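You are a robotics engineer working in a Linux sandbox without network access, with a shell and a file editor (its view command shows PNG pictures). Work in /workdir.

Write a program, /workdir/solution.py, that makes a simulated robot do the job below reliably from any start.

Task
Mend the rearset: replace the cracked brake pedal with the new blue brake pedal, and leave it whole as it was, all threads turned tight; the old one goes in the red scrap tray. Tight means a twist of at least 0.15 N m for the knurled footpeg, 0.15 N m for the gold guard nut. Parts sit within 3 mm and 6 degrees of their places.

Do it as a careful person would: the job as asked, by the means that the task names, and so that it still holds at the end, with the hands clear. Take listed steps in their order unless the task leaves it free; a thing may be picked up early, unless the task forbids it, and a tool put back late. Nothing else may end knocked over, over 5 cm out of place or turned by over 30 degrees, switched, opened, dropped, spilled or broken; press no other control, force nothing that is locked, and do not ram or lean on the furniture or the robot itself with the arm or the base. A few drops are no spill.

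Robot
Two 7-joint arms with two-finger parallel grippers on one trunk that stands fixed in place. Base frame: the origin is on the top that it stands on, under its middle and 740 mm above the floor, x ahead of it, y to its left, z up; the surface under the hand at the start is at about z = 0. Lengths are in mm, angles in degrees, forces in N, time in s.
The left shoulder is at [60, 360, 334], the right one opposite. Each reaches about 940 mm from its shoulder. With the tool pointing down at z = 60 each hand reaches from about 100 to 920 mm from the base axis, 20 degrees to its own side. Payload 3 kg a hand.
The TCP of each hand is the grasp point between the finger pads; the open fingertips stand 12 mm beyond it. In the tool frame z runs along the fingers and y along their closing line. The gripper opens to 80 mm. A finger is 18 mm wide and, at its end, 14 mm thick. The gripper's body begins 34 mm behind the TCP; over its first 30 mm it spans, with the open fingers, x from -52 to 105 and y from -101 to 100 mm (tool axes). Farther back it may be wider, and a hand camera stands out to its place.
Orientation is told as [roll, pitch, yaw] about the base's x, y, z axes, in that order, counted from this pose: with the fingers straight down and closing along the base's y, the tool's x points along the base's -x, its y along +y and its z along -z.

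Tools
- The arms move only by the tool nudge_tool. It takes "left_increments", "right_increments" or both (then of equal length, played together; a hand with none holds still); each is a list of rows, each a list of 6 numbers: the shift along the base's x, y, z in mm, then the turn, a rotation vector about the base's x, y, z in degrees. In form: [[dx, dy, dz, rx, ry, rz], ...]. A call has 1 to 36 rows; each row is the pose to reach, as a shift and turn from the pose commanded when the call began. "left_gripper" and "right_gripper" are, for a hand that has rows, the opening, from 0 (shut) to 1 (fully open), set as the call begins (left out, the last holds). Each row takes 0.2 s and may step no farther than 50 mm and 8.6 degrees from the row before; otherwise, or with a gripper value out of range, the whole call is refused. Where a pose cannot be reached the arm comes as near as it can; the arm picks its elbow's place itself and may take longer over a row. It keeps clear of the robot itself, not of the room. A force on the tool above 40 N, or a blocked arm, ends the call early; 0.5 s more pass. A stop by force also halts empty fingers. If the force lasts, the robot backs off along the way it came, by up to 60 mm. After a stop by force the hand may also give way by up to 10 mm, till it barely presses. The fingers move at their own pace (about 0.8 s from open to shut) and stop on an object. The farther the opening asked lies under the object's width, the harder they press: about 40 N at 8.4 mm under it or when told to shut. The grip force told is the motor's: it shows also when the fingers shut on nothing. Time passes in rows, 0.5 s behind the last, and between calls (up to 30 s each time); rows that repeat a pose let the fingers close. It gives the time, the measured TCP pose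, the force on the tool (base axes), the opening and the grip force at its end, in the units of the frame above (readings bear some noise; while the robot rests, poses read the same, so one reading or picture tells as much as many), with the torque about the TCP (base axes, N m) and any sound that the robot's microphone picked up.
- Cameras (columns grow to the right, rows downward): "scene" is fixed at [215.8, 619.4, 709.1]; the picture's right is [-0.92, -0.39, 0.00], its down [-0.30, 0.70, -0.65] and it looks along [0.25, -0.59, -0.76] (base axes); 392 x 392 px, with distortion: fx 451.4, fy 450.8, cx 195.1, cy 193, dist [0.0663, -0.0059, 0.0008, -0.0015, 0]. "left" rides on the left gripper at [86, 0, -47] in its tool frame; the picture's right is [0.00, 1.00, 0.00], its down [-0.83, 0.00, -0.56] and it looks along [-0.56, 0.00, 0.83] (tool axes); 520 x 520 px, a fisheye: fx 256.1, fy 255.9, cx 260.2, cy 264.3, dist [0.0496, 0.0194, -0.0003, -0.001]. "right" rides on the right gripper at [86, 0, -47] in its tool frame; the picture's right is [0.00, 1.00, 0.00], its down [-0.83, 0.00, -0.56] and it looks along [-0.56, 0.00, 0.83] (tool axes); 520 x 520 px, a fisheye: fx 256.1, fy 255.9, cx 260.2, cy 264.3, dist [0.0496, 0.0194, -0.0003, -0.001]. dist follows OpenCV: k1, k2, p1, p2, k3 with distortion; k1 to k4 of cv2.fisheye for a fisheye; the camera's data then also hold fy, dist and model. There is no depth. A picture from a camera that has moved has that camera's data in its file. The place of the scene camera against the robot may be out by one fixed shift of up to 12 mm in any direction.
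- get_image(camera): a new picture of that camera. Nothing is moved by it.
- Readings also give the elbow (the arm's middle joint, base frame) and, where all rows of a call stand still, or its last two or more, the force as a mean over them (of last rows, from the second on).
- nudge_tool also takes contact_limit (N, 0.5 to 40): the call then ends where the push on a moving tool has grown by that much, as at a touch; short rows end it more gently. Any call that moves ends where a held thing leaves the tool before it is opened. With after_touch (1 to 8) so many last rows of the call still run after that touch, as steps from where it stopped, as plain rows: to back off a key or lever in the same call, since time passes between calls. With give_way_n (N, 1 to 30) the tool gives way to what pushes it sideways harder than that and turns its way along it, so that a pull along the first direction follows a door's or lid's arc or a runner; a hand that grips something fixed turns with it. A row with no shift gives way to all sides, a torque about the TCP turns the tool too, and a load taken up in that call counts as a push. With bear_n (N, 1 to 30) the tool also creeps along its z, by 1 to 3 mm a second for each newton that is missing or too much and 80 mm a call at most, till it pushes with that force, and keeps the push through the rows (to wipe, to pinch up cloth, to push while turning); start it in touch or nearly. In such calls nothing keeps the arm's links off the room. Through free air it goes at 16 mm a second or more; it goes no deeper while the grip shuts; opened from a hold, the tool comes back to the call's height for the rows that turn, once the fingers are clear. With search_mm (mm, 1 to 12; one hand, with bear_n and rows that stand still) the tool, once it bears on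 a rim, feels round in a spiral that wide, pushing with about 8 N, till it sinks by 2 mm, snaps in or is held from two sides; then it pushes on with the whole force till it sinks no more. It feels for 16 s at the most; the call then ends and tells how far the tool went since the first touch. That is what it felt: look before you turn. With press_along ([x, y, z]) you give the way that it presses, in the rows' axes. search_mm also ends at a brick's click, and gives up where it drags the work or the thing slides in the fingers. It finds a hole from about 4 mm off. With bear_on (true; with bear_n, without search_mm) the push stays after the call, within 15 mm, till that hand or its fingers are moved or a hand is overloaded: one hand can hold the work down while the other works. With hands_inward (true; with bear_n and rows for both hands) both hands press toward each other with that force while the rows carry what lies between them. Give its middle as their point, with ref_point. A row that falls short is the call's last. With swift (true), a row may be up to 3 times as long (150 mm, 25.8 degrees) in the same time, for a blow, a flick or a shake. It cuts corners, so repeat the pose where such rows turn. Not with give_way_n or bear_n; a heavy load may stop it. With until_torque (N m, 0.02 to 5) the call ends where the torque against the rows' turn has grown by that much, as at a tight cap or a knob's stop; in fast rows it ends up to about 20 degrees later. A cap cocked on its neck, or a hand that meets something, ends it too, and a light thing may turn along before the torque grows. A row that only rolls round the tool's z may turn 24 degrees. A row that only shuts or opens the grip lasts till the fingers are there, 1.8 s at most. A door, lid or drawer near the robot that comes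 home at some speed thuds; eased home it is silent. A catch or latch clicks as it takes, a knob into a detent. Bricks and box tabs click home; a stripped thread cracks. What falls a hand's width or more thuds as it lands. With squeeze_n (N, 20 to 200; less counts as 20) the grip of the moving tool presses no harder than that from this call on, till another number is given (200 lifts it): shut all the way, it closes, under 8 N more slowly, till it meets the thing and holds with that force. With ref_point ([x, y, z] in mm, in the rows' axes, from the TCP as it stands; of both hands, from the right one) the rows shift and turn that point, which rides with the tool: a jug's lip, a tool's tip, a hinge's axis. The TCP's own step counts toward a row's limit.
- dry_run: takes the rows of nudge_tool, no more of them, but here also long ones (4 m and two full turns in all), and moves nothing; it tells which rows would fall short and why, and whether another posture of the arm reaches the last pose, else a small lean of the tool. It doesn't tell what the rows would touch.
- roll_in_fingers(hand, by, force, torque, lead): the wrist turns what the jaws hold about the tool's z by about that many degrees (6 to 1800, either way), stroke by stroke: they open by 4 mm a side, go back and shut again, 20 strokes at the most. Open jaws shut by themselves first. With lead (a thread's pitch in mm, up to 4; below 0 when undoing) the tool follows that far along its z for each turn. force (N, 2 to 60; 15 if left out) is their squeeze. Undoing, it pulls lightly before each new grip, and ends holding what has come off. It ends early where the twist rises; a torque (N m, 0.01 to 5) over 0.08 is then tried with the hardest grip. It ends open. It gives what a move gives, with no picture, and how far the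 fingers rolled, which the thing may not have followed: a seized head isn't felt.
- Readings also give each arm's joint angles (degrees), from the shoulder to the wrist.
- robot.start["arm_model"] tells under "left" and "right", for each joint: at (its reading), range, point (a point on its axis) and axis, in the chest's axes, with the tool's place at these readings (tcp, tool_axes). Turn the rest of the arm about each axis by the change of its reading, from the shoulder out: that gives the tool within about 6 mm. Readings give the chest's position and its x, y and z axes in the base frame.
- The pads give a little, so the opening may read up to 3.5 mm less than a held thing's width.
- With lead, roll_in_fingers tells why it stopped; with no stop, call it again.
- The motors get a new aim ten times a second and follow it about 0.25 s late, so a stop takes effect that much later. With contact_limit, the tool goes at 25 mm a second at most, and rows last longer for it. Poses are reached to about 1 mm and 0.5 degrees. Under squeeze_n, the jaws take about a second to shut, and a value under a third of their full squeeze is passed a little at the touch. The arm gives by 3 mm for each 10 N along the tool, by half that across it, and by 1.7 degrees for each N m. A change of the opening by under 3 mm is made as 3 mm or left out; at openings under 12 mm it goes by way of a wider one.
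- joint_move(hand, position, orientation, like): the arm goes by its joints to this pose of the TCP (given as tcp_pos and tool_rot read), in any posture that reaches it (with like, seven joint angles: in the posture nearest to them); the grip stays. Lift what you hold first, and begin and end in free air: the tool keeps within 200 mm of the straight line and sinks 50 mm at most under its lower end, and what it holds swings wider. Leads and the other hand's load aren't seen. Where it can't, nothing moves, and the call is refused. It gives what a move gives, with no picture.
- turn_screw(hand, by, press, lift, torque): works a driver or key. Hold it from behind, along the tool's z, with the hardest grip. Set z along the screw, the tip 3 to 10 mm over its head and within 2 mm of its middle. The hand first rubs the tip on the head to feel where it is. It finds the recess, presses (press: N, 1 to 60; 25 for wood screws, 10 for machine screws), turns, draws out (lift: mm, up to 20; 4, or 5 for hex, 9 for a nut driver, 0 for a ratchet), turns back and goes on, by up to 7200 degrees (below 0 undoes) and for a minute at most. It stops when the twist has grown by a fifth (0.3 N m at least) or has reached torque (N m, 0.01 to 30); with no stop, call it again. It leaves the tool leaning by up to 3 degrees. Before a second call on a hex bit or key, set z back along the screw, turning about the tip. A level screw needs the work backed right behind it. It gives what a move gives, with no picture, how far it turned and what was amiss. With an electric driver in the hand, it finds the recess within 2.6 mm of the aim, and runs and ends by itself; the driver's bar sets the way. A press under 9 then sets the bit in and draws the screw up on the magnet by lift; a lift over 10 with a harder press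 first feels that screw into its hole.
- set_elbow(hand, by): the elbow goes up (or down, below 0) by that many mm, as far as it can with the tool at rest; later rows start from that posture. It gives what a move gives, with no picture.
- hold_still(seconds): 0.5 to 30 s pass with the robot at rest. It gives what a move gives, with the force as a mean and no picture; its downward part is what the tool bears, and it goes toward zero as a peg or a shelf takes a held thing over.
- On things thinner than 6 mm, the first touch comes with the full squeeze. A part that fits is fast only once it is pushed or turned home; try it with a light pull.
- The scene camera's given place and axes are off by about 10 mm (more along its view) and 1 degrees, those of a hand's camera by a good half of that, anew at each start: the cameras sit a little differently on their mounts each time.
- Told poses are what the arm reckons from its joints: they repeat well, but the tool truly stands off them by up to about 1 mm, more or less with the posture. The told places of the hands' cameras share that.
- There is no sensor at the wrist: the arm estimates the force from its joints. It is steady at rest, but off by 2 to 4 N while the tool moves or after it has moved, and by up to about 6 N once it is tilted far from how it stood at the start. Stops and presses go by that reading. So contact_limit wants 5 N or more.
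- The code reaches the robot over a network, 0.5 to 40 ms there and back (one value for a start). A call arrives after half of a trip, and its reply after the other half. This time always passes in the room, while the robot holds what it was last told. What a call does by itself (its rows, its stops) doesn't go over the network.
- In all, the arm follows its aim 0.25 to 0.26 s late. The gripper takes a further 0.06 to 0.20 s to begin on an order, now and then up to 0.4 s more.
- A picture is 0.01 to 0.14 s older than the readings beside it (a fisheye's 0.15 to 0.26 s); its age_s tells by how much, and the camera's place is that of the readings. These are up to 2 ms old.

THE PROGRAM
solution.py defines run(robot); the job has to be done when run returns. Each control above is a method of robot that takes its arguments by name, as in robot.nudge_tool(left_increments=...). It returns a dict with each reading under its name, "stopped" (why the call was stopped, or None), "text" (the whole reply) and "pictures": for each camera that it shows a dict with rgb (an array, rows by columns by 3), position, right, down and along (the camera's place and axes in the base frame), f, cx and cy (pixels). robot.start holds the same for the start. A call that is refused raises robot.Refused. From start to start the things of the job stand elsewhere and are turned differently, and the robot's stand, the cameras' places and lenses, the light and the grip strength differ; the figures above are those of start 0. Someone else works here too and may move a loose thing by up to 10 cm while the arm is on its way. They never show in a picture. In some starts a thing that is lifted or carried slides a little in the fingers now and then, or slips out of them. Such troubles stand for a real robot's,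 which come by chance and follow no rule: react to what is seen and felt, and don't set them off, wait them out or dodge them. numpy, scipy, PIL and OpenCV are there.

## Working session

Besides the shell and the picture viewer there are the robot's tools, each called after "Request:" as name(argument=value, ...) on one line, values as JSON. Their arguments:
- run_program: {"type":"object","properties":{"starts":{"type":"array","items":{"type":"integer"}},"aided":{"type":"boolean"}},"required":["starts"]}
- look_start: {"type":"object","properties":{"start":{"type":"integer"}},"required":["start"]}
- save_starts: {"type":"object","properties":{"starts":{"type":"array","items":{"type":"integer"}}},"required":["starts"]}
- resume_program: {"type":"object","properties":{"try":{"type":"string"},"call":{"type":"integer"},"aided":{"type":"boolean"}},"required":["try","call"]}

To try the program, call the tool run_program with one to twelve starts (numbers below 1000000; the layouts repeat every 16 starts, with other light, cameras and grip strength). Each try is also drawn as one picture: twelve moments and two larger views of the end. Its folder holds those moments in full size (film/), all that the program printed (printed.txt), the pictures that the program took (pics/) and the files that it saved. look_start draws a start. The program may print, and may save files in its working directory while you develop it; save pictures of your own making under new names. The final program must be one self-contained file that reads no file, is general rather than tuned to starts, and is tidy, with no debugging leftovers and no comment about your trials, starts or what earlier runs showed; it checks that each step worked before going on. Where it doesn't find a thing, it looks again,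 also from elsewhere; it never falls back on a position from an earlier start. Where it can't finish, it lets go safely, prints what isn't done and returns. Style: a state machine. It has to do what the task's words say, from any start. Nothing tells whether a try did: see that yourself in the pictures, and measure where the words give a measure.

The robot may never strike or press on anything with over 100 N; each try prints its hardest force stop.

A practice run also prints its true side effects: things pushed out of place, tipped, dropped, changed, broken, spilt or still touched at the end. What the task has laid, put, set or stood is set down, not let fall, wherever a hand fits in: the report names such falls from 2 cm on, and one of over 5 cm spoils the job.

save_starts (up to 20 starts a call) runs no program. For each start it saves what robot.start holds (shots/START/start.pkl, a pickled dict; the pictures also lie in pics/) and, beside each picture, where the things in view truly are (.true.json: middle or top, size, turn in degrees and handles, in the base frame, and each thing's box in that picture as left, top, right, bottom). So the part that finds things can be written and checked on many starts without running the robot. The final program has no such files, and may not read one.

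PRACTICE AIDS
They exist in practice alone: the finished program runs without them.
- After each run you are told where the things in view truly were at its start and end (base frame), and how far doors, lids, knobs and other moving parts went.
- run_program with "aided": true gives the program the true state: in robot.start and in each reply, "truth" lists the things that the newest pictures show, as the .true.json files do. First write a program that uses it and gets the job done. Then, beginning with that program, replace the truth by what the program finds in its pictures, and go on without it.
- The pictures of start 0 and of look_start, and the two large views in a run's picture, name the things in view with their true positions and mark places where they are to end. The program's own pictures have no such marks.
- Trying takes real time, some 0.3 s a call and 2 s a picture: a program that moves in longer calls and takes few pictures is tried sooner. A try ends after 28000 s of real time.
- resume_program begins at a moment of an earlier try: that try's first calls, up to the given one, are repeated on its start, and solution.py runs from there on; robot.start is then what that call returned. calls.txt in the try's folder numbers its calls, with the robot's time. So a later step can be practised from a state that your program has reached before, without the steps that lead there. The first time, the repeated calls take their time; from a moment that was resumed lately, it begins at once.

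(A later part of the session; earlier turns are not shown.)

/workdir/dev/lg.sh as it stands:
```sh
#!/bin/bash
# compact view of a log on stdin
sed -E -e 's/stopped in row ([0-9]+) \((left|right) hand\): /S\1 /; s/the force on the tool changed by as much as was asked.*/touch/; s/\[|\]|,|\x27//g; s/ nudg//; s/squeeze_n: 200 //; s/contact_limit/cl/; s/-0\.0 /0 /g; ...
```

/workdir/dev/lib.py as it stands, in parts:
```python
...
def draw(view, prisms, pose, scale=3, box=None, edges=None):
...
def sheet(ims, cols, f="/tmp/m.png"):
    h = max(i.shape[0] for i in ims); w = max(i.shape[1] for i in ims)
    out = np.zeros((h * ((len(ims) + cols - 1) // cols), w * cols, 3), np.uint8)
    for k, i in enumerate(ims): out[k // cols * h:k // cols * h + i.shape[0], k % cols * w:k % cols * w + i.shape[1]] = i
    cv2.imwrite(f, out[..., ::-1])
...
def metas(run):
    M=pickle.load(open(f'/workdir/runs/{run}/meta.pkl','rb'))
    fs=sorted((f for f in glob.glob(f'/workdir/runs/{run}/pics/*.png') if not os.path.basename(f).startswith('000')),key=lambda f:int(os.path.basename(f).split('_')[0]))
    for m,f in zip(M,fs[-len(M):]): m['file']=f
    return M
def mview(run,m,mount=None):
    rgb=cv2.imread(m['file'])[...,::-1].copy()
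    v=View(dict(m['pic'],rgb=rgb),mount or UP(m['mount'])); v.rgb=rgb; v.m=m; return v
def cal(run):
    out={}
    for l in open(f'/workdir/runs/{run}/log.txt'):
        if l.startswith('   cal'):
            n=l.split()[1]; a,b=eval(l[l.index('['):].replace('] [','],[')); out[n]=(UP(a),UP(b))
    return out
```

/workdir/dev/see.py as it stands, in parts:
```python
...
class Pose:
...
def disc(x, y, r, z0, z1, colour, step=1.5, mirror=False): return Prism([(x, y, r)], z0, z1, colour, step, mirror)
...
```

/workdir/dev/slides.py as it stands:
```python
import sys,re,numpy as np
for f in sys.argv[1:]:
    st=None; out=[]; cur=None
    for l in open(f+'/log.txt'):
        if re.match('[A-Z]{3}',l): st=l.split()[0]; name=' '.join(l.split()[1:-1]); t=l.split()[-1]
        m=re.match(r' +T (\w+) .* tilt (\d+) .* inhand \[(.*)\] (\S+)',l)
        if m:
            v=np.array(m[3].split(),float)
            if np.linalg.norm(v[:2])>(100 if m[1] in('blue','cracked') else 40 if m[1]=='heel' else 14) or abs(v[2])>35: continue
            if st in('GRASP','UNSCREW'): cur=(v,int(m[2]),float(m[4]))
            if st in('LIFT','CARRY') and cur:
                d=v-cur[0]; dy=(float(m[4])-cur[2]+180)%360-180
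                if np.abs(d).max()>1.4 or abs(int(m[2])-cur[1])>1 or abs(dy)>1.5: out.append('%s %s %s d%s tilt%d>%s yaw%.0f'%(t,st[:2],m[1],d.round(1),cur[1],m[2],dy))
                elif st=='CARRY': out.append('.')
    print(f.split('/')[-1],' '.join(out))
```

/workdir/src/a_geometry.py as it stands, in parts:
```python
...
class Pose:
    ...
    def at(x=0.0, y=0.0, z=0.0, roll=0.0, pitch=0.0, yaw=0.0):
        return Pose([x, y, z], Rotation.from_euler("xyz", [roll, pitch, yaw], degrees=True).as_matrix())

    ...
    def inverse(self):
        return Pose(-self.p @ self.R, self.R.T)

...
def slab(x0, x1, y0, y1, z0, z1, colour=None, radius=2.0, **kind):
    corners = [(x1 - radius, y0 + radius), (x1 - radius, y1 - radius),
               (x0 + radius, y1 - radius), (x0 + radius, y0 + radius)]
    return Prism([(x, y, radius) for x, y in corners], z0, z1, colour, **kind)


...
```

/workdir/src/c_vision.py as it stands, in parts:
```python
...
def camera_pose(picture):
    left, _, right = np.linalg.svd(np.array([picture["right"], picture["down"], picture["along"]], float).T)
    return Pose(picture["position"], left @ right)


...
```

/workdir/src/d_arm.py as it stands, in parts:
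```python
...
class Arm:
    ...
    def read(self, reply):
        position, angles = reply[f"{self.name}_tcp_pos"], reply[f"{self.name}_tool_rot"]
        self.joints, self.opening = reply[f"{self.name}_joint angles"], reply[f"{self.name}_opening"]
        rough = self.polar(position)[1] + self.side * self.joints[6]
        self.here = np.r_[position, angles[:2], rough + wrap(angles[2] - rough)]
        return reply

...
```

Request:
run_program(starts=[41,33,34,35,37,39,44,46,32,38,43,45], aided=true)

```text
start 41: the program ran to its end; ended at 1245 s after 393 calls; force stops 0; side effects: none; picture: runs/019_start41/film.png
truly, at the start (base frame, mm): blue brake pedal middle [258.0, -330.0, 23.0], turned 71.0 degrees; heel guard middle [214.0, -89.0, 64.0], turned -102.0 degrees; knurled footpeg middle [176.0, -133.0, 87.0], turned -102.0 degrees; gold guard nut middle [237.0, -70.0, 66.0], turned -102.0 degrees; gold guard nut middle [232.0, -120.0, 66.0], turned -102.0 degrees; cracked brake pedal middle [164.0, -170.0, 53.0], turned -102.0 degrees; red scrap tray top [285.0, 90.0, 4.0], turned -102.0 degrees; awning silicone spray can middle [464.0, -684.0, 107.0], turned -102.0 degrees; awning copper paste tin middle [345.0, -664.0, 34.0], turned -102.0 degrees; rearset leaflet middle [503.0, -305.0, 133.0], turned -98.0 degrees; steel drip pan middle [292.0, -648.0, 10.0], turned -102.0 degrees; red scrap tray middle [285.0, 90.0, 15.0], turned -102.0 degrees; awning degreaser can middle [662.0, 255.0, 107.0], turned -102.0 degrees
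truly, at the end (base frame, mm): blue brake pedal middle [164.0, -170.0, 53.0], turned -102.0 degrees; heel guard middle [214.0, -89.0, 64.0], turned -102.0 degrees; knurled footpeg middle [176.0, -133.0, 87.0], turned -143.0 degrees; gold guard nut middle [237.0, -70.0, 66.0], turned -37.0 degrees; gold guard nut middle [232.0, -120.0, 66.0], turned -29.0 degrees; awning silicone spray can middle [464.0, -684.0, 107.0], turned -102.0 degrees; awning copper paste tin middle [345.0, -664.0, 34.0], turned -102.0 degrees; steel drip pan middle [292.0, -648.0, 10.0], turned -102.0 degrees
sim 1245 real 1577 calls 393

start 33: the program ran to its end; ended at 1348 s after 439 calls; force stops 0; side effects: none; picture: runs/019_start33/film.png
truly, at the start (base frame, mm): blue brake pedal middle [152.0, -222.0, 23.0], turned 4.0 degrees; heel guard middle [262.0, 86.0, 64.0], turned -98.0 degrees; knurled footpeg middle [228.0, 39.0, 87.0], turned -98.0 degrees; gold guard nut middle [284.0, 106.0, 66.0], turned -98.0 degrees; gold guard nut middle [283.0, 56.0, 66.0], turned -98.0 degrees; cracked brake pedal middle [219.0, 1.0, 53.0], turned -98.0 degrees; red scrap tray top [320.0, 269.0, 4.0], turned -98.0 degrees; awning degreaser can middle [685.0, 461.0, 107.0], turned -98.0 degrees; rearset leaflet middle [584.0, 71.0, 133.0], turned -96.0 degrees; steel drip pan middle [511.0, 485.0, 10.0], turned -98.0 degrees; awning silicone spray can middle [555.0, -490.0, 107.0], turned -98.0 degrees; red scrap tray middle [320.0, 269.0, 15.0], turned -98.0 degrees
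truly, at the end (base frame, mm): blue brake pedal middle [229.0, 0.0, 53.0], turned -82.0 degrees; heel guard middle [262.0, 85.0, 64.0], turned -97.0 degrees; knurled footpeg middle [228.0, 39.0, 87.0], turned -138.0 degrees; gold guard nut middle [284.0, 106.0, 67.0], turned -29.0 degrees; gold guard nut middle [283.0, 56.0, 68.0], turned 134.0 degrees; cracked brake pedal middle [321.0, 268.0, 27.0], turned 173.0 degrees; red scrap tray top [320.0, 269.0, 4.0], turned -98.0 degrees; awning silicone spray can middle [555.0, -490.0, 107.0], turned -98.0 degrees; awning copper paste tin middle [435.0, -479.0, 34.0], turned -98.0 degrees; awning degreaser can middle [685.0, 461.0, 107.0], turned -98.0 degrees
lay: the blue pedal has left the fingers
carry: the left arm was stopped: stopped in row 2 (left hand): the held thing left the tool; the commanded pose is now the measured one
The blue pedal is not to be seen in its place.
sim 1348 real 1756 calls 439

start 34: the program ran to its end; ended at 1175 s after 636 calls; force stops 0; side effects: none; picture: runs/019_start34/film.png
truly, at the start (base frame, mm): blue brake pedal middle [314.0, -302.0, 23.0], turned 114.0 degrees; heel guard middle [286.0, 1.0, 64.0], turned -85.0 degrees; knurled footpeg middle [263.0, -52.0, 87.0], turned -85.0 degrees; gold guard nut middle [302.0, 26.0, 66.0], turned -85.0 degrees; gold guard nut middle [313.0, -23.0, 66.0], turned -85.0 degrees; cracked brake pedal middle [262.0, -91.0, 53.0], turned -85.0 degrees; red scrap tray top [301.0, 193.0, 4.0], turned -85.0 degrees; rearset leaflet middle [606.0, 44.0, 133.0], turned -76.0 degrees; awning copper paste tin middle [581.0, -510.0, 34.0], turned -85.0 degrees; awning silicone spray can middle [700.0, -494.0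, 107.0], turned -85.0 degrees; steel drip pan middle [526.0, -510.0, 10.0], turned -85.0 degrees; red scrap tray middle [301.0, 193.0, 15.0], turned -85.0 degrees; awning degreaser can middle [613.0, 462.0, 107.0], turned -85.0 degrees
truly, at the end (base frame, mm): blue brake pedal middle [220.0, -331.0, 23.0], turned 119.0 degrees; heel guard middle [445.0, -203.0, 10.0], turned -90.0 degrees; knurled footpeg middle [400.0, 30.0, 40.0], turned 15.0 degrees; gold guard nut middle [421.0, -130.0, 8.0], turned -22.0 degrees; gold guard nut middle [481.0, -110.0, 8.0], turned -7.0 degrees; cracked brake pedal middle [301.0, 193.0, 27.0], turned 6.0 degrees; red scrap tray top [301.0, 193.0, 4.0], turned -85.0 degrees; awning degreaser can middle [613.0, 462.0, 107.0], turned -85.0 degrees; awning copper paste tin middle [581.0, -510.0, 34.0], turned -85.0 degrees; awning silicone spray can middle [700.0, -494.0, 107.0], turned -85.0 degrees
search: the left arm can't reach its aim
search: the left arm falls short of its aim
search: the left arm can't reach its aim
search: the left arm falls short of its aim
search: the left arm can't reach its aim
search: the left arm can't reach its aim
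search: the left arm can't reach its aim
search: the left arm falls short of its aim
search: the left arm can't reach its aim
search: the left arm can't reach its aim
search: the left arm falls short of its aim
search: the left arm can't reach its aim
search: the left arm falls short of its aim
search: the left arm can't reach its aim
search: the left arm can't reach its aim
search: the left arm can't reach its aim
search: the left arm falls short of its aim
search: the left arm can't reach its aim
search: the left arm can't reach its aim
search: the left arm can't reach its aim
search: the left arm falls short of its aim
search: the left arm can't reach its aim
search: the left arm falls short of its aim
search: the left arm can't reach its aim
search: the left arm can't reach its aim
search: the left arm falls short of its aim
search: the left arm can't reach its aim
search: the left arm falls short of its aim
Not done: blue pedal to the jig, heel guard to the jig, guard nut 2 to the jig, guard nut 1 to the jig, footpeg to the jig
sim 1174 real 1446 calls 636

start 35: the program ran to its end; ended at 1227 s after 371 calls; force stops 0; side effects: none; picture: runs/019_start35/film.png
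truly, at the start (base frame, mm): blue brake pedal middle [338.0, -277.0, 23.0], turned -127.0 degrees; heel guard middle [267.0, -5.0, 64.0], turned -91.0 degrees; knurled footpeg middle [239.0, -56.0, 87.0], turned -91.0 degrees; gold guard nut middle [286.0, 17.0, 66.0], turned -91.0 degrees; gold guard nut middle [291.0, -33.0, 66.0], turned -91.0 degrees; cracked brake pedal middle [234.0, -94.0, 53.0], turned -91.0 degrees; red scrap tray top [302.0, 183.0, 4.0], turned -91.0 degrees; rearset leaflet middle [548.0, 3.0, 133.0], turned -87.0 degrees; awning silicone spray can middle [627.0, -542.0, 107.0], turned -91.0 degrees; awning degreaser can middle [641.0, 418.0, 107.0], turned -91.0 degrees; awning copper paste tin middle [507.0, -545.0, 34.0], turned -91.0 degrees; red scrap tray middle [302.0, 183.0, 15.0], turned -91.0 degrees; steel drip pan middle [452.0, -539.0, 10.0], turned -91.0 degrees
truly, at the end (base frame, mm): blue brake pedal middle [234.0, -94.0, 53.0], turned -91.0 degrees; heel guard middle [267.0, -5.0, 64.0], turned -91.0 degrees; knurled footpeg middle [239.0, -56.0, 87.0], turned 11.0 degrees; gold guard nut middle [286.0, 17.0, 66.0], turned -28.0 degrees; gold guard nut middle [291.0, -33.0, 66.0], turned -50.0 degrees; cracked brake pedal middle [303.0, 185.0, 27.0], turned 0.0 degrees; red scrap tray top [302.0, 183.0, 4.0], turned -91.0 degrees; awning silicone spray can middle [627.0, -542.0, 107.0], turned -91.0 degrees; awning copper paste tin middle [507.0, -545.0, 34.0], turned -91.0 degrees; steel drip pan middle [452.0, -539.0, 10.0], turned -91.0 degrees; awning degreaser can middle [641.0, 418.0, 107.0], turned -91.0 degrees
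sim 1227 real 1597 calls 371

start 37: the program ran to its end; ended at 1240 s after 389 calls; force stops 0; side effects: none; picture: runs/019_start37/film.png
truly, at the start (base frame, mm): blue brake pedal middle [359.0, -304.0, 23.0], turned 156.0 degrees; heel guard middle [252.0, 73.0, 64.0], turned -92.0 degrees; knurled footpeg middle [222.0, 23.0, 87.0], turned -92.0 degrees; gold guard nut middle [271.0, 95.0, 66.0], turned -92.0 degrees; gold guard nut middle [275.0, 45.0, 66.0], turned -92.0 degrees; cracked brake pedal middle [216.0, -15.0, 53.0], turned -92.0 degrees; red scrap tray top [291.0, 260.0, 4.0], turned -92.0 degrees; rearset leaflet middle [563.0, 24.0, 133.0], turned -104.0 degrees; awning degreaser can middle [635.0, 487.0, 107.0], turned -92.0 degrees; awning silicone spray can middle [599.0, -472.0, 107.0], turned -92.0 degrees; steel drip pan middle [460.0, 494.0, 10.0], turned -92.0 degrees; red scrap tray middle [291.0, 260.0, 15.0], turned -92.0 degrees
truly, at the end (base frame, mm): blue brake pedal middle [216.0, -15.0, 53.0], turned -93.0 degrees; heel guard middle [252.0, 73.0, 64.0], turned -93.0 degrees; knurled footpeg middle [222.0, 23.0, 87.0], turned -133.0 degrees; gold guard nut middle [271.0, 95.0, 66.0], turned -40.0 degrees; gold guard nut middle [275.0, 45.0, 66.0], turned -46.0 degrees; cracked brake pedal middle [293.0, 261.0, 27.0], turned 178.0 degrees; red scrap tray top [291.0, 260.0, 4.0], turned -92.0 degrees; awning silicone spray can middle [599.0, -472.0, 107.0], turned -92.0 degrees; awning degreaser can middle [635.0, 487.0, 107.0], turned -92.0 degrees; awning copper paste tin middle [479.0, -472.0, 34.0], turned -92.0 degrees; steel drip pan middle [460.0, 494.0, 10.0], turned -92.0 degrees
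sim 1240 real 1615 calls 389

start 39: the program ran to its end; ended at 1218 s after 361 calls; force stops 0; side effects: none; picture: runs/019_start39/film.png
truly, at the start (base frame, mm): blue brake pedal middle [348.0, -87.0, 23.0], turned 64.0 degrees; heel guard middle [210.0, 42.0, 64.0], turned -96.0 degrees; knurled footpeg middle [178.0, -5.0, 87.0], turned -96.0 degrees; gold guard nut middle [231.0, 63.0, 66.0], turned -96.0 degrees; gold guard nut middle [232.0, 13.0, 66.0], turned -96.0 degrees; cracked brake pedal middle [169.0, -43.0, 53.0], turned -96.0 degrees; red scrap tray top [263.0, 227.0, 4.0], turned -96.0 degrees; rearset leaflet middle [531.0, -67.0, 133.0], turned -99.0 degrees; awning degreaser can middle [621.0, 430.0, 107.0], turned -96.0 degrees; steel drip pan middle [447.0, 449.0, 10.0], turned -96.0 degrees; red scrap tray middle [263.0, 227.0, 15.0], turned -96.0 degrees; awning silicone spray can middle [520.0, -524.0, 107.0], turned -96.0 degrees
truly, at the end (base frame, mm): blue brake pedal middle [169.0, -43.0, 53.0], turned -96.0 degrees; heel guard middle [210.0, 43.0, 64.0], turned -96.0 degrees; knurled footpeg middle [178.0, -5.0, 87.0], turned -135.0 degrees; gold guard nut middle [231.0, 63.0, 66.0], turned -38.0 degrees; gold guard nut middle [232.0, 13.0, 66.0], turned -17.0 degrees; cracked brake pedal middle [264.0, 227.0, 27.0], turned 174.0 degrees; red scrap tray top [263.0, 227.0, 4.0], turned -96.0 degrees; awning silicone spray can middle [520.0, -524.0, 107.0], turned -96.0 degrees; awning copper paste tin middle [400.0, -517.0, 34.0], turned -96.0 degrees; awning degreaser can middle [621.0, 430.0, 107.0], turned -96.0 degrees; steel drip pan middle [346.0, -506.0, 10.0], turned -96.0 degrees
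sim 1218 real 1606 calls 361

start 44: the program ran to its end; ended at 1314 s after 416 calls; force stops 1, the hardest at 54 N; side effects: none; picture: runs/019_start44/film.png
truly, at the start (base frame, mm): blue brake pedal middle [247.0, -279.0, 23.0], turned -29.0 degrees; heel guard middle [272.0, 55.0, 64.0], turned -94.0 degrees; knurled footpeg middle [240.0, 6.0, 87.0], turned -94.0 degrees; gold guard nut middle [292.0, 76.0, 66.0], turned -94.0 degrees; gold guard nut middle [294.0, 26.0, 66.0], turned -94.0 degrees; cracked brake pedal middle [233.0, -32.0, 53.0], turned -94.0 degrees; red scrap tray top [318.0, 241.0, 4.0], turned -94.0 degrees; rearset leaflet middle [562.0, -144.0, 133.0], turned -84.0 degrees; awning silicone spray can middle [598.0, -502.0, 107.0], turned -94.0 degrees; awning degreaser can middle [670.0, 455.0, 107.0], turned -94.0 degrees; awning copper paste tin middle [478.0, -498.0, 34.0], turned -94.0 degrees; red scrap tray middle [318.0, 241.0, 15.0], turned -94.0 degrees; steel drip pan middle [424.0, -489.0, 10.0], turned -94.0 degrees; steel drip pan middle [496.0, 468.0, 10.0], turned -94.0 degrees
truly, at the end (base frame, mm): blue brake pedal middle [233.0, -32.0, 53.0], turned -95.0 degrees; heel guard middle [272.0, 54.0, 64.0], turned -94.0 degrees; knurled footpeg middle [240.0, 6.0, 87.0], turned 28.0 degrees; gold guard nut middle [292.0, 76.0, 66.0], turned -45.0 degrees; gold guard nut middle [294.0, 26.0, 66.0], turned -35.0 degrees; cracked brake pedal middle [319.0, 242.0, 27.0], turned -3.0 degrees; red scrap tray top [318.0, 241.0, 4.0], turned -94.0 degrees; awning silicone spray can middle [598.0, -502.0, 107.0], turned -94.0 degrees; awning copper paste tin middle [478.0, -498.0, 34.0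], turned -94.0 degrees; awning degreaser can middle [670.0, 455.0, 107.0], turned -94.0 degrees; steel drip pan middle [424.0, -489.0, 10.0], turned -94.0 degrees
unscrew: the footpeg is not off after 5.4 turns. the force on the tool passed its limit at 54 N (the readings are from after the stop); the commanded pose is now the measured one
sight: there is no clear way
sim 1314 real 1618 calls 416

start 46: the program ran to its end; ended at 1239 s after 465 calls; force stops 51, the hardest at 84 N; side effects: none; picture: runs/019_start46/film.png
truly, at the start (base frame, mm): blue brake pedal middle [296.0, -258.0, 23.0], turned -141.0 degrees; heel guard middle [254.0, 45.0, 64.0], turned -100.0 degrees; knurled footpeg middle [218.0, 0.0, 87.0], turned -100.0 degrees; gold guard nut middle [276.0, 65.0, 66.0], turned -100.0 degrees; gold guard nut middle [273.0, 14.0, 66.0], turned -100.0 degrees; cracked brake pedal middle [207.0, -38.0, 53.0], turned -100.0 degrees; red scrap tray top [318.0, 226.0, 4.0], turned -100.0 degrees; rearset leaflet middle [552.0, -76.0, 133.0], turned -90.0 degrees; awning silicone spray can middle [524.0, -541.0, 107.0], turned -100.0 degrees; red scrap tray middle [318.0, 226.0, 15.0], turned -100.0 degrees; awning degreaser can middle [690.0, 404.0, 107.0], turned -100.0 degrees; awning copper paste tin middle [405.0, -526.0, 34.0], turned -100.0 degrees; steel drip pan middle [517.0, 435.0, 10.0], turned -100.0 degrees; steel drip pan middle [352.0, -511.0, 10.0], turned -100.0 degrees
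truly, at the end (base frame, mm): blue brake pedal middle [207.0, -38.0, 52.0], turned -100.0 degrees; heel guard middle [254.0, 45.0, 64.0], turned -100.0 degrees; knurled footpeg middle [218.0, 0.0, 93.0], turned -164.0 degrees; gold guard nut middle [276.0, 65.0, 66.0], turned -41.0 degrees; gold guard nut middle [273.0, 14.0, 67.0], turned -31.0 degrees; cracked brake pedal middle [318.0, 227.0, 27.0], turned -8.0 degrees; red scrap tray top [318.0, 226.0, 4.0], turned -100.0 degrees; awning silicone spray can middle [524.0, -541.0, 107.0], turned -100.0 degrees; awning copper paste tin middle [405.0, -526.0, 34.0], turned -100.0 degrees; steel drip pan middle [352.0, -511.0, 10.0], turned -100.0 degrees
 its limit at 64 N (the readings are from after the stop); the commanded pose is now the measured one
carry: the right arm was stopped: stopped in row 2 (right hand): the force on the tool passed its limit at 66 N (the readings are from after the stop); the commanded pose is now the measured one
carry: the right arm was stopped: stopped in row 2 (right hand): the force on the tool passed its limit at 48 N (the readings are from after the stop); the commanded pose is now the measured one
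carry: the right arm was stopped: stopped in row 2 (right hand): the force on the tool passed its limit at 49 N (the readings are from after the stop); the commanded pose is now the measured one
carry: the right arm was stopped: stopped in row 2 (right hand): the force on the tool passed its limit at 40 N (the readings are from after the stop); the commanded pose is now the measured one
carry: the right arm was stopped: stopped in row 2 (right hand): the force on the tool passed its limit at 52 N (the readings are from after the stop); the commanded pose is now the measured one
carry: the right arm was stopped: stopped in row 2 (right hand): the force on the tool passed its limit at 66 N (the readings are from after the stop); the commanded pose is now the measured one
carry: the right arm was stopped: stopped in row 2 (right hand): the force on the tool passed its limit at 63 N (the readings are from after the stop); the commanded pose is now the measured one
carry: the right arm was stopped: stopped in row 2 (right hand): the force on the tool passed its limit at 59 N (the readings are from after the stop); the commanded pose is now the measured one
carry: the right arm was stopped: stopped in row 2 (right hand): the force on the tool passed its limit at 48 N (the readings are from after the stop); the commanded pose is now the measured one
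carry: the right arm was stopped: stopped in row 2 (right hand): the force on the tool passed its limit at 63 N (the readings are from after the stop); the commanded pose is now the measured one
carry: the right arm was stopped: stopped in row 2 (right hand): the force on the tool passed its limit at 74 N (the readings are from after the stop); the commanded pose is now the measured one
carry: the right arm was stopped: stopped in row 2 (right hand): the force on the tool passed its limit at 56 N (the readings are from after the stop); the commanded pose is now the measured one
Not done: footpeg to the jig
sim 1239 real 1639 calls 465

start 32: the program ran to its end; ended at 1150 s after 355 calls; force stops 0; side effects: none; picture: runs/019_start32/film.png
truly, at the start (base frame, mm): blue brake pedal middle [283.0, -316.0, 23.0], turned -67.0 degrees; heel guard middle [277.0, -8.0, 64.0], turned -100.0 degrees; knurled footpeg middle [241.0, -54.0, 87.0], turned -100.0 degrees; gold guard nut middle [299.0, 11.0, 66.0], turned -100.0 degrees; gold guard nut middle [296.0, -39.0, 66.0], turned -100.0 degrees; cracked brake pedal middle [230.0, -91.0, 53.0], turned -100.0 degrees; red scrap tray top [342.0, 172.0, 4.0], turned -100.0 degrees; rearset leaflet middle [573.0, -127.0, 133.0], turned -107.0 degrees; awning degreaser can middle [714.0, 349.0, 107.0], turned -100.0 degrees; red scrap tray middle [342.0, 172.0, 15.0], turned -100.0 degrees; awning silicone spray can middle [545.0, -596.0, 107.0], turned -100.0 degrees; steel drip pan middle [542.0, 380.0, 10.0], turned -100.0 degrees; awning copper paste tin middle [426.0, -580.0, 34.0], turned -100.0 degrees; steel drip pan middle [373.0, -565.0, 10.0], turned -100.0 degrees
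truly, at the end (base frame, mm): blue brake pedal middle [229.0, -91.0, 53.0], turned -101.0 degrees; heel guard middle [277.0, -8.0, 64.0], turned -100.0 degrees; knurled footpeg middle [241.0, -54.0, 87.0], turned -1.0 degrees; gold guard nut middle [299.0, 11.0, 66.0], turned -27.0 degrees; gold guard nut middle [296.0, -39.0, 66.0], turned -18.0 degrees; cracked brake pedal middle [344.0, 172.0, 27.0], turned 170.0 degrees; red scrap tray top [342.0, 172.0, 4.0], turned -100.0 degrees; awning silicone spray can middle [545.0, -596.0, 107.0], turned -100.0 degrees; awning copper paste tin middle [426.0, -580.0, 34.0], turned -100.0 degrees; steel drip pan middle [373.0, -565.0, 10.0], turned -100.0 degrees
sim 1150 real 1518 calls 355

start 38: the program ran to its end; ended at 1232 s after 372 calls; force stops 0; side effects: none; picture: runs/019_start38/film.png
truly, at the start (base frame, mm): blue brake pedal middle [306.0, -228.0, 23.0], turned -139.0 degrees; heel guard middle [255.0, 32.0, 64.0], turned -82.0 degrees; knurled footpeg middle [235.0, -22.0, 87.0], turned -82.0 degrees; gold guard nut middle [270.0, 57.0, 66.0], turned -82.0 degrees; gold guard nut middle [283.0, 9.0, 66.0], turned -82.0 degrees; cracked brake pedal middle [236.0, -61.0, 53.0], turned -82.0 degrees; red scrap tray top [260.0, 224.0, 4.0], turned -82.0 degrees; awning silicone spray can middle [695.0, -441.0, 107.0], turned -82.0 degrees; rearset leaflet middle [580.0, -72.0, 133.0], turned -84.0 degrees; awning copper paste tin middle [577.0, -463.0, 34.0], turned -82.0 degrees; awning degreaser can middle [557.0, 509.0, 107.0], turned -82.0 degrees; steel drip pan middle [521.0, -466.0, 10.0], turned -82.0 degrees; red scrap tray middle [260.0, 224.0, 15.0], turned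 -82.0 degrees
truly, at the end (base frame, mm): blue brake pedal middle [236.0, -61.0, 53.0], turned -82.0 degrees; heel guard middle [255.0, 32.0, 64.0], turned -82.0 degrees; knurled footpeg middle [235.0, -22.0, 87.0], turned -123.0 degrees; gold guard nut middle [270.0, 57.0, 66.0], turned -33.0 degrees; gold guard nut middle [283.0, 9.0, 66.0], turned 165.0 degrees; cracked brake pedal middle [260.0, 224.0, 27.0], turned -171.0 degrees; red scrap tray top [260.0, 224.0, 4.0], turned -82.0 degrees; awning degreaser can middle [557.0, 509.0, 107.0], turned -82.0 degrees; steel drip pan middle [384.0, 484.0, 10.0], turned -82.0 degrees; awning copper paste tin middle [577.0, -463.0, 34.0], turned -82.0 degrees
sim 1232 real 1548 calls 372

start 43: the program ran to its end; ended at 1232 s after 374 calls; force stops 0; side effects: none; picture: runs/019_start43/film.png
truly, at the start (base frame, mm): blue brake pedal middle [358.0, -211.0, 23.0], turned -67.0 degrees; heel guard middle [252.0, 19.0, 64.0], turned -91.0 degrees; knurled footpeg middle [223.0, -31.0, 87.0], turned -91.0 degrees; gold guard nut middle [271.0, 42.0, 66.0], turned -91.0 degrees; gold guard nut middle [276.0, -9.0, 66.0], turned -91.0 degrees; cracked brake pedal middle [218.0, -70.0, 53.0], turned -91.0 degrees; red scrap tray top [289.0, 207.0, 4.0], turned -91.0 degrees; rearset leaflet middle [558.0, 3.0, 133.0], turned -89.0 degrees; awning degreaser can middle [629.0, 440.0, 107.0], turned -91.0 degrees; awning silicone spray can middle [607.0, -520.0, 107.0], turned -91.0 degrees; red scrap tray middle [289.0, 207.0, 15.0], turned -91.0 degrees; steel drip pan middle [454.0, 444.0, 10.0], turned -91.0 degrees; awning copper paste tin middle [487.0, -522.0, 34.0], turned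 -91.0 degrees
truly, at the end (base frame, mm): blue brake pedal middle [218.0, -70.0, 53.0], turned -92.0 degrees; heel guard middle [252.0, 19.0, 64.0], turned -91.0 degrees; knurled footpeg middle [223.0, -31.0, 87.0], turned -131.0 degrees; gold guard nut middle [271.0, 42.0, 66.0], turned -44.0 degrees; gold guard nut middle [276.0, -9.0, 66.0], turned -46.0 degrees; cracked brake pedal middle [288.0, 193.0, 27.0], turned 0.0 degrees; red scrap tray top [289.0, 207.0, 4.0], turned -91.0 degrees; awning silicone spray can middle [607.0, -520.0, 107.0], turned -91.0 degrees; awning copper paste tin middle [487.0, -522.0, 34.0], turned -91.0 degrees; steel drip pan middle [432.0, -516.0, 10.0], turned -91.0 degrees
sim 1232 real 1586 calls 374

start 45: the program ran to its end; ended at 1180 s after 356 calls; force stops 0; side effects: none; picture: runs/019_start45/film.png
truly, at the start (base frame, mm): blue brake pedal middle [285.0, -322.0, 23.0], turned 112.0 degrees; heel guard middle [213.0, -20.0, 64.0], turned -101.0 degrees; knurled footpeg middle [176.0, -65.0, 87.0], turned -101.0 degrees; gold guard nut middle [235.0, 0.0, 66.0], turned -101.0 degrees; gold guard nut middle [232.0, -51.0, 66.0], turned -101.0 degrees; cracked brake pedal middle [164.0, -102.0, 53.0], turned -101.0 degrees; red scrap tray top [280.0, 160.0, 4.0], turned -101.0 degrees; rearset leaflet middle [532.0, -142.0, 133.0], turned -103.0 degrees; awning silicone spray can middle [474.0, -610.0, 107.0], turned -101.0 degrees; awning degreaser can middle [654.0, 333.0, 107.0], turned -101.0 degrees; awning copper paste tin middle [355.0, -592.0, 34.0], turned -101.0 degrees; steel drip pan middle [302.0, -577.0, 10.0], turned -101.0 degrees; red scrap tray middle [280.0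, 160.0, 15.0], turned -101.0 degrees; steel drip pan middle [482.0, 366.0, 10.0], turned -101.0 degrees
truly, at the end (base frame, mm): blue brake pedal middle [164.0, -102.0, 53.0], turned -101.0 degrees; heel guard middle [213.0, -20.0, 64.0], turned -101.0 degrees; knurled footpeg middle [176.0, -65.0, 87.0], turned -143.0 degrees; gold guard nut middle [235.0, 0.0, 66.0], turned -49.0 degrees; gold guard nut middle [232.0, -51.0, 66.0], turned -26.0 degrees; cracked brake pedal middle [278.0, 145.0, 27.0], turned 170.0 degrees; red scrap tray top [280.0, 160.0, 4.0], turned -101.0 degrees; awning silicone spray can middle [474.0, -610.0, 107.0], turned -101.0 degrees; awning copper paste tin middle [355.0, -592.0, 34.0], turned -101.0 degrees; steel drip pan middle [302.0, -577.0, 10.0], turned -101.0 degrees
sim 1180 real 1575 calls 356
```

```bash
cd /workdir && n=$(grep -n "^MOUNT footpeg" runs/019_start46/log.txt | head -1| cut -d: -f1); sed -n "$((n-2)),$((n+22))p" runs/019_start46/log.txt | sed -E "s/j \[[^]]*\]//; s/\(the readings.*//; s/; the commanded pose is now the measured one//" | dev/lg.sh 220; echo; n=$(grep -n "^UNSCREW footpeg" runs/019_start44/log.txt | head -1| cut -d: -f1); sed -n "$((n+9)),$((n+42))p" runs/019_start44/log.txt | grep -E "^[A-Z]|  T |roll" | sed -E "s/'stops so far': [^}]*54 N'//; s/\(the readings.*one//" | dev/lg.sh 230; grep -B6 "no clear way" runs/019_start44/log.txt | dev/lg.sh 170
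```

```text
 = right footpeg hand pose 379.56 -10.75 0 0 0 0 grip 0 0 56.3 0.1 0.2 30.1 goal 218.01 -0.52 47 0 0 -168.83 jig cpu 0
 T footpeg 218 0 115 -166 tilt 0 75 155 inhand -0.4 -0.4 -24.6 -27.2
MOUNT footpeg t=1097
 347 1098 R 5x0.1 0 -18.3 0.2 0.1 0.1 {cl: 9} -> 218 -0.6 121.5 0 0.4 -138.4 F -0.1 -1.1 0.2 op 23 {head pan tilt: -5.7 68.8}
 348 1100 R 14x0 0.1 -15.2 -0.2 0.1 -0.3 {cl: 6} -> 217.7 -0.8 118.1 0 0.4 -138.4 F -0.3 -2.3 2 op 23 S4 touch
 349 1105 R 5x0 0 0 0 0 0 {bear_n: 14 search_mm: 4} -> 217.7 -0.8 118.1 0 0.6 -137.9 F 0.1 -0.5 1.1 op 23 S5 it sank and bears again or is held from two sides {the right tool went since the first touc: 0 -0.1 0 head pan 
 350 1107 R 6x0 0 21.2 0 0 0 {cl: 25} -> 217.2 -1.2 139.5 -0.1 0.6 -137.9 F 0 -0.2 -0.9 op 23 {head pan tilt: -5.7 68.8}
 351 1109 R 5x0.8 0.7 -18.2 -0.4 0.2 -0.8 {cl: 9} -> 218.2 -0.8 120.7 0.3 0.1 -138.5 F 0.2 -1 -0.4 op 23 {head pan tilt: -5.7 68.8}
 352 1110 R 14x-0.2 0.3 -14.4 0.2 0.1 -0.2 {cl: 6} -> 217.8 -0.8 118.2 0.2 0.1 -138.5 F -0.8 -0.4 1.5 op 23 S4 touch
 353 1127 R 5x0 0 0 0 0 0 {bear_n: 14 search_mm: 4} -> 217.8 -0.9 118.1 0.3 0.1 -138.9 F 3.6 9.3 2.6 op 23 {the right tool went since the first touc: -0.1 -0.2 -0.1 head pan tilt: -5.7 68.8}
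 354 1128 R 6x0 0 21.2 0 0 0 {cl: 25} -> 217.8 -0.9 118.1 0.2 0.2 -138.9 F 0.3 0.4 -0.9 op 23 S3 touch
TROUBLE the footpeg doesnt go over its stud
 T footpeg 218 0 93 -164 tilt 0 53 133 inhand -0.7 -0.6 -25.1 -25.1
RECOVER footpeg t=1128
 355 1129 R 1x0 0 0 0 0 0 {gripper: 0} -> 217.8 -0.8 118.1 0.2 0.1 -138.9 F -0.2 0.3 -0.6 op 23 {head pan tilt: -5.7 68.8}
 T footpeg 218 0 93 -164 tilt 0 53 133 inhand -0.6 -0.6 -25.1 -25.1
CARRY footpeg t=1129
 356 1130 R 2x0 0 21.2 0 0 0 -> 217.4 -1.1 119.3 0 -0.4 -139.2 F -0.3 -0.4 0 op 23 S2 the force on the tool passed its limit at 84 N 
TROUBLE the right arm was stopped: S2 the force on the tool passed its limit at 84 N 
 T footpeg 218 0 93 -164 tilt 0 53 133 inhand -1.4 -0.4 -26.3 -24.8
RECOVER footpeg t=1130
 357 1131 R 1x0 0 0 0 0 0 {gripper: 0} -> 217.3 -1.1 119.3 0 -0.3 -139.2 F 0.7 -0.1 0.1 op 23 {head pan tilt: -5.7 68.8 stops so far: 1 the hardest at 84 N}
 T footpeg 218 0 93 -164 tilt 0 53 133 inhand -1.4 -0.4 -26.3 -24.8
CARRY footpeg t=1131
 358 1132 R 2x0 0 30.1 0 0 0 -> 217.3 -1.1 119.4 0 -0.4 -139.2 F 0.6 0.5 -0.6 op 23 S2 the force on the tool passed its limit at 40 N 

 78 183 L roll {by: -220 force: 35 lead: -1.5} -> 240.4 6.5 107.8 0.2 0 1.9 F 1 -1.2 -1 op 35.2 j 37 3 25 157 -4 21 68 {fingers rolled: -220 strokes: 2}
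 80 198 L roll {by: -220 force: 35 lead: -1.5} -> 240.6 6.5 108.3 0.1 -0.1 2.1 F 0.2 -0.6 -1.7 op 35.8 j 37 3 26 157 -4 21 68 {fingers rolled: -220 strokes: 2}
 82 214 L roll {by: -220 force: 35 lead: -1.5} -> 240.5 6.5 109.5 0 -0.1 2.1 F 1.2 0.3 -1 op 35.8 j 35 3 27 157 -4 21 68 {fingers rolled: -220 strokes: 2}
 84 236 L roll {by: -220 force: 35 lead: -1.5} -> 235.5 6.2 112.2 0 -0.1 1.9 F 1.4 0.5 -0.6 op 34.7 j 33 2 30 157 -3 21 68 {fingers rolled: -220 strokes: 3}
 86 255 L roll {by: -220 force: 35 lead: -1.5} -> 221.6 12.8 111.2 0.3 0.1 -18 F -2.4 1 -0.4 op 0 j 33 0 32 159 -1 21 48 the force on the tool passed its limit at 54 N { fingers rolled: -175 strokes: 3}
TROUBLE the footpeg is not off after 5.4 turns. the force on the tool passed its limit at 54 N 
 T footpeg 240 6 93 -35 tilt 0 53 133 inhand 19.6 -0.9 -18.2 -17
RECOVER footpeg t=255
 T footpeg 240 6 93 -35 tilt 0 53 133 inhand 18.5 -1. -63.3 -17
PLAN footpeg t=258
SIGHT footpeg t=258
 T footpeg 240 6 93 -35 tilt 0 53 133 inhand 18.5 -1. -63.3 -17
GRASP footpeg t=258
 T footpeg 240 6 93 -34 tilt 0 53 133 inhand 0.4 0.5 -9.6 -175.7
UNSCREW footpeg t=272
 97 281 L roll {by: -220 force: 35 lead: -1.5} -> 240.7 6.3 108 0.3 0.1 1.8 F 1.1 0.9 -2.6 op 22.9 j 62 3 1 157 0 21 65 it has come off its thread and is still held { fingers rolled: -220 strokes: 2}
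PLAN cracked pedal t=742
 236 743 R 2x0 0 0.1 0 0 0 -> 280.3 248.9 180 -0.5 -0.1 168 F 0.1 -0.5 -1.5 op 47.2 j 25 40 53 103 -38 56 -75 {stops so far: 1 the hardest at 54 N}
 237 748 R 23x307.5 -492.7 250 -0.2 0.3 -111.3 -> 587.1 -243.7 430.4 0.1 0.1 56.6 F 1.1 0 -0.5 op 47.2 j -24 -5 35 109 3 76 -46 {stops so far: 1 the hardest at 54 N}
 238 751 R 15x-157.1 -376.3 -0.4 -0.1 -0.1 -91.6 -> 429.5 -620.1 430.2 0.1 -0.4 -35 F 2.1 -0.1 -1.3 op 47.2 j -54 -21 16 125 6 74 -5 {stops so far: 1 the hardest at 54 N}
 = left blue pedal table pose 216.98 -256.77 0 0 0 -29.09 grip 123 -7.7 36 0 0 -105 aside goal 281.25 247.39 4 0 0 -4.29 tray cpu 0.1
SIGHT blue pedal t=751
TROUBLE there is no clear way
```

```bash
cd /workdir && n=$(grep -n "^GRASP blue" runs/019_start33/log.txt | head -1| cut -d: -f1); m=$(grep -n "^SIGHT heel" runs/019_start33/log.txt | tail -1| cut -d: -f1); sed -n "$n,${m}p" runs/019_start33/log.txt | grep -E "^[A-Z]|  T |  = |search_mm" | sed -E "s/j \[[^]]*\]//; s/ goal .*//; s/; the commanded pose is now the measured one//; s/blue pedal//" | dev/lg.sh 150 | awk '/^(PLAN|SIGHT|RECOVER)/{skip=1} /^(GRASP|LIFT|CARRY|LAY|MOUNT|SEARCH|RELEASE|VERIFY)/{skip=0} !skip'; echo; grep -m1 -B12 -A3 "can't reach its aim" runs/019_start34/log.txt | sed -E "s/ goal .*//; s/'head pan tilt'[^}]*//"| dev/lg.sh 230 | tail -9
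```

```text
GRASP t=693
 = left table pose 115.32 -220.85 0 0 0 3.89 grip 123 -7.7 36.6 0.3 -0.3 149.61 aside
 T blue 152 -222 23 4 tilt 0 0 46 inhand 76.6 40. -14.2 -149.5
LIFT t=701
 T blue 152 -221 34 4 tilt 0 11 58 inhand 76.7 39.4 -14.4 -149.5
CARRY t=703
 = left hand pose 115.32 -220.85 0 0 0 3.89 grip 123 -7.7 36.6 0.3 -0.3 149.61 aside
 T blue 194 -223 53 44 tilt 2 28 78 inhand 27.6 -75.8 -15.2 119.1
LAY t=709
TROUBLE the has left the fingers
 T blue 187 -209 23 73 tilt 0 0 46 inhand 11.7 -76.4 -26.4 148.5
SEARCH t=715
 = left table pose 173.11 -245 0 0 0 72.65 grip 123 -7.7 36.6 0.3 -0.3 149.61 aside
 T blue 187 -209 23 73 tilt 0 0 46 inhand -27.6 -37.5 -88.1 137
GRASP t=741
 = left table pose 173.1 -245.35 0 0 0 72.53 grip 123 -7.7 35.5 0.3 0 -135.13 aside
 T blue 188 -209 23 72 tilt 0 0 46 inhand 55.7 -62.6 -12.3 134.6
LIFT t=748
 T blue 188 -209 35 72 tilt 0 12 58 inhand 56. -62.2 -12.2 134.6
CARRY t=750
TROUBLE the left arm was stopped: S2 the held thing left the tool
 T blue 188 -205 23 73 tilt 0 0 46 inhand 52.7 -61. -44.2 135.6
SEARCH t=753
 = left table pose 173.26 -240.49 0 0 0 72.75 grip 123 -7.7 35.5 0.3 0 -135.13 aside
 T blue 188 -205 23 73 tilt 0 0 46 inhand 1.9 31.6 -87.6 -113.3
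GRASP t=768
 = left table pose 173.7 -240.8 0 0 0 72.96 grip 123 -7.7 36.7 -0.2 0.3 119.54 aside
 T blue 188 -204 23 73 tilt 0 0 46 inhand 46. 70.9 -13.8 -119.5
LIFT t=776
 T blue 188 -203 34 73 tilt 0 10 57 inhand 45.6 70.7 -13.7 -119.5
CARRY t=777
 = left hand pose 173.7 -240.8 0 0 0 72.96 grip 123 -7.7 36.7 -0.2 0.3 119.54 aside
 T blue 223 -136 54 165 tilt 1 30 78 inhand 44.6 71.1 -14.3 -119.7
LAY t=782
 T blue 224 -137 23 165 tilt 0 0 46 inhand 44.5 71.2 -13.8 -119.3
RELEASE t=786
 T blue 222 -136 23 165 tilt 0 0 46 inhand 44.3 70.8 -58.3 -119.3
VERIFY t=788
 = left table pose 258.61 -150.19 0 0 0 165.08 grip 123 -7.7 36.7 -0.2 0.3 119.54 aside
 T blue 222 -136 23 165 tilt 0 0 46 inhand -67.9 -33.5 -78.1 -119.3
GRASP t=797
 = left table pose 258.73 -150.27 0 0 0 164.77 grip 0 0 14 0.3 0 -8.07 
 T blue 222 -136 23 165 tilt 0 0 46 inhand 39.8 1.7 9. 8.3
LIFT t=806
 T blue 222 -136 34 165 tilt 0 11 57 inhand 39.1 1.6 8.7 8.3
CARRY t=808
 = left hand pose 258.73 -150.27 0 0 0 164.77 grip 0 0 14 0.3 0 -8.07 
 T blue 219 0 93 -97 tilt 0 69 116 inhand 38.7 1.2 9.3 8.5
MOUNT t=813
 310 836 L 5x0 0 0 0 0 0 {bear_n: 14 search_mm: 4} -> 228.8 39.3 42.9 0.1 -0.3 -107.5 F 11.4 2.3 5.1 op 29.2 {the left tool went since the first touch
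 314 850 L 5x0 0 0 0 0 0 {bear_n: 14 search_mm: 4} -> 228.9 38.4 51.3 0.3 -0.1 -103.4 F -0.1 1 2.9 op 29.2 S5 it sank and bears again or is held from 
 T blue 221 -2 54 -93 tilt 11 13 95 inhand 41.1 1.7 2.6 10.4
RELEASE t=850
 T blue 221 -2 54 -93 tilt 11 13 95 inhand 41. 1.7 -42.4 10.4

 235 707 L 3x0 0 80.6 0 0 0 -> 331.1 -330.2 191.9 0.1 0 -59 F 1.3 -0.5 0.7 op 29.1 j 52 46 24 75 -19 63 19 
 236 708 L 2x8.7 -27.2 27.4 -0.1 0.1 -0.1 -> 339.7 -358.3 218.5 0.1 0 -59.1 F 0.9 -0.6 0.8 op 29.1 j 55 52 23 60 -19 72 17 
 237 709 L 2x0.1 0.9 0.8 -0.1 0.1 0 -> 339.7 -357 219.5 0.1 0 -59.1 F 1.1 -1.1 0.1 op 29.1 j 55 51 23 60 -19 72 17 
 239 PIC left
 240 713 L 4x-54.7 -3.1 -39.5 0 0.1 -4 -> 311.5 -359.2 179.2 -0.2 0.1 -61.2 F 1.1 -0.5 0 op 29.1 j 36 72 70 63 -64 82 32 {left hand out of reach approached as fa: row 3 (row 3: the arm would meet the other arm; short by 26 mm and 
TROUBLE the left arm cant reach its aim
 T blue 220 -331 23 119 tilt 0 0 46 inhand -68.5 -66.1 -156.6 -179.8
RECOVER blue pedal t=713
 241 714 L 1x0 0 0 0 0 0 {gripper: 0.59} -> 311.5 -359.2 179.3 -0.2 0.1 -61.2 F 1 -0.5 0 op 47 j 36 72 70 63 -64 82 32 
```

```bash
cd /workdir && n=$(grep -n "^CARRY blue" runs/019_start33/log.txt | head -1| cut -d: -f1); sed -n "$n,$((n+12))p" runs/019_start33/log.txt | sed -E "s/j \[[^]]*\]//; s/; the commanded pose is now the measured one//; s/blue pedal//; s/\{'head pan tilt'[^}]*\}//" | dev/lg.sh 170;  n=$(grep -n "^MOUNT blue" runs/019_start33/log.txt | head -1| cut -d: -f1); sed -n "$n,$((n+7))p" runs/019_start33/log.txt | sed -E "s/j \[[^]]*\]//; s/; the commanded pose is now the measured one//; s/\{'head pan tilt'[^}]*\}//" | dev/lg.sh 150; echo; grep -B14 -m1 "^SEARCH" runs/019_start34/log.txt | grep -E "^[A-Z]|  T |  = " | dev/lg.sh 130; python3 dev/slides.py runs/019_*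 | cut -c1-330
```

```text
CARRY t=703
 229 704 L 2x0 0 20.8 0 0 0 -> 238.6 -219.8 68.9 0.3 -0.2 153.5 F -0.7 -0.5 -0.3 op 15.2 
 230 705 L 3x19.9 42.2 -0.2 0 0 0 -> 258 -178.2 69.1 0.3 -0.2 153.5 F 0.6 0.4 -1.2 op 15.2 
 231 709 L 19x0.5 0.6 -0.4 -0.1 0.1 131.1 -> 260.1 -176.7 68.3 0.2 -0.4 -75.1 F 2.5 3.1 1.2 op 14.1 
 = left hand pose 115.32 -220.85 0 0 0 3.89 grip 123 -7.7 36.6 0.3 -0.3 149.61 aside goal 340 -270 0 0 0 135 table cpu 0
 T blue 194 -223 53 44 tilt 2 28 78 inhand 27.6 -75.8 -15.2 119.1
LAY t=709
 232 710 L 7x-1.6 -0.9 -25.7 0.1 -0.1 -0.3 {cl: 9} -> 259.7 -177.2 58.4 -0.1 -0.5 -75.5 F 2.3 2.7 0.4 op 13.7 S5 touch
 233 712 L 22x-1.2 -0.4 -21.8 0.3 -0.3 0.1 {cl: 10} -> 257.8 -178.4 49.9 0.4 -0.4 -75.5 F -0.1 1.5 1.8 op 0 S9 the held thing left the tool 
TROUBLE the has left the fingers
 T blue 187 -209 23 73 tilt 0 0 46 inhand 11.7 -76.4 -26.4 148.5
RECOVER t=712
 234 714 L 1x0 0 0 0 0 0 {gripper: 0.41} -> 257.9 -178.2 50 0.4 -0.5 -75.5 F -0.1 1.3 1.9 op 32.9 
MOUNT blue pedal t=813
 308 815 L 5x0.3 0.5 -17.6 0 -0.3 -0.1 {cl: 9} -> 227.8 38 66.8 0.5 0 -105.5 F -0.8 0 0.6 op 29.2 
 309 819 L 24x0.7 0.1 -25.8 0.1 0.2 -0.1 {cl: 6} -> 229 38.8 49.1 0.5 0 -105.5 F -0.3 0.6 -0.3 op 29.2 S17 touch
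 310 836 L 5x0 0 0 0 0 0 {bear_n: 14 search_mm: 4} -> 228.8 39.3 42.9 0.1 -0.3 -107.5 F 11.4 2.3 5.1 op 29.2 {the left tool went since the first touch
 311 839 L 11x0 0 41.1 0 0 0 {cl: 25} -> 224.9 41.3 81.6 -0.1 0 -107.6 F -0.3 0.2 -0.9 op 29.2 
 312 841 L 5x3.6 -3.2 -15.6 -0.1 -0.4 3.2 {cl: 9} -> 227.5 37.7 66.5 0.2 0 -104.6 F 0.4 1.6 1.1 op 29.2 
 313 845 L 24x1 0.4 -25.5 0 -0.1 0.2 {cl: 6} -> 229 38.4 51.4 0.2 0.1 -104.7 F 0.5 0.8 3.3 op 29.2 S17 touch
 314 850 L 5x0 0 0 0 0 0 {bear_n: 14 search_mm: 4} -> 228.9 38.4 51.3 0.3 -0.1 -103.4 F -0.1 1 2.9 op 29.2 S5 it sank and bears again or is held from 

 T cracked 301 193 27 6 tilt 0 4 50 inhand -39. 0.1 -153. -171.6
PLAN cracked pedal t=672
 = left blue pedal table pose 325.4 -338.75 0 0 0 113.53 grip 0 0 14 0 0 -8 goal 262.69 192.88 4 0 0 5.28 tray cpu 0
SIGHT blue pedal t=682
 = left blue pedal table pose 325.4 -338.75 0 0 0 113.53 grip 0 0 14 0 0 -8 goal 262.69 192.88 4 0 0 5.28 tray cpu 0.1
 T blue 220 -331 23 119 tilt 0 0 46 inhand -9.2 100. -77.8 13.5
SEARCH blue pedal t=695
019_start32 . . . . . . . . . .
019_start33 . . t=591 LI nut d[-0.2 -0.  -1.6] tilt0>0 yaw-1 t=592 CA nut d[ 0.2 -0.5 -1.9] tilt0>0 yaw-1 . t=658 CA cracked d[ 0.   0.  -1.9] tilt2>4 yaw1 t=703 CA blue d[ -49.  -115.8   -1. ] tilt0>2 yaw-91 . . . . . .
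019_start34 . . . . .
019_start35 . . . . . . t=736 CA heel d[-0.5  0.1 -4. ] tilt0>4 yaw-0 . . .
019_start37 . . . . . . . . . . .
019_start38 . . . . . . . . . .
019_start39 . . . . . . . . . .
019_start41 . . . . . . . . . . .
019_start43 . . . . . . . . . .
019_start44 . . . . . . t=807 CA blue d[ 1.7 -1.5  0.4] tilt0>0 yaw-0 . t=877 CA nut d[1.6 0.6 0.1] tilt0>0 yaw-1 . .
019_start45 . . . . . . . t=754 CA nut d[ 0.  -0.3 -1.7] tilt0>1 yaw-0 . .
019_start46 . t=403 CA nut d[-1.   1.5  0.1] tilt0>0 yaw0 t=584 CA nut d[ 0.   0.4 -8.3] tilt0>1 yaw-1 . t=648 CA cracked d[ 0.  -0.9 -2.4] tilt2>4 yaw1 . . . . t=1087 LI footpeg d[ 0.2 -0.5 -8.2] tilt0>0 yaw0 t=1088 CA footpeg d[ 0.2 -0.9 -8.3] tilt0>0 yaw0
```

```bash
cd /workdir && cat > /tmp/ped.py <<'EOF'
exec(open('/workdir/dev/lib.py').read())
ims=[]
for run,ks in (('019_start33',None),('019_start34',None)):
    M=metas(run); c=cal(run)
    sc=[]
    for m in M:
        cam=camera_pose(m['pic']); q=cam.inverse()([120,-310,10]); ang=np.degrees(np.arctan2(np.hypot(*q[:2]),q[2]))
        sc.append((ang+np.linalg.norm(q)/12,m['n'],m))
    for s,n,m in sorted(sc,key=lambda t:t[:2])[:2 if run[-1]=='3' else 1]:
        v=mview(run,m,c[m['cam']][0]); ims.append(draw(v,[disc(60,-360,78,0,1,step=6),slab(-100,60,-460,-260,0,1,step=6)],Pose.at(),scale=1))
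sheet(ims,3)
EOF
python3 /tmp/ped.py
```

```text
(no output)
```

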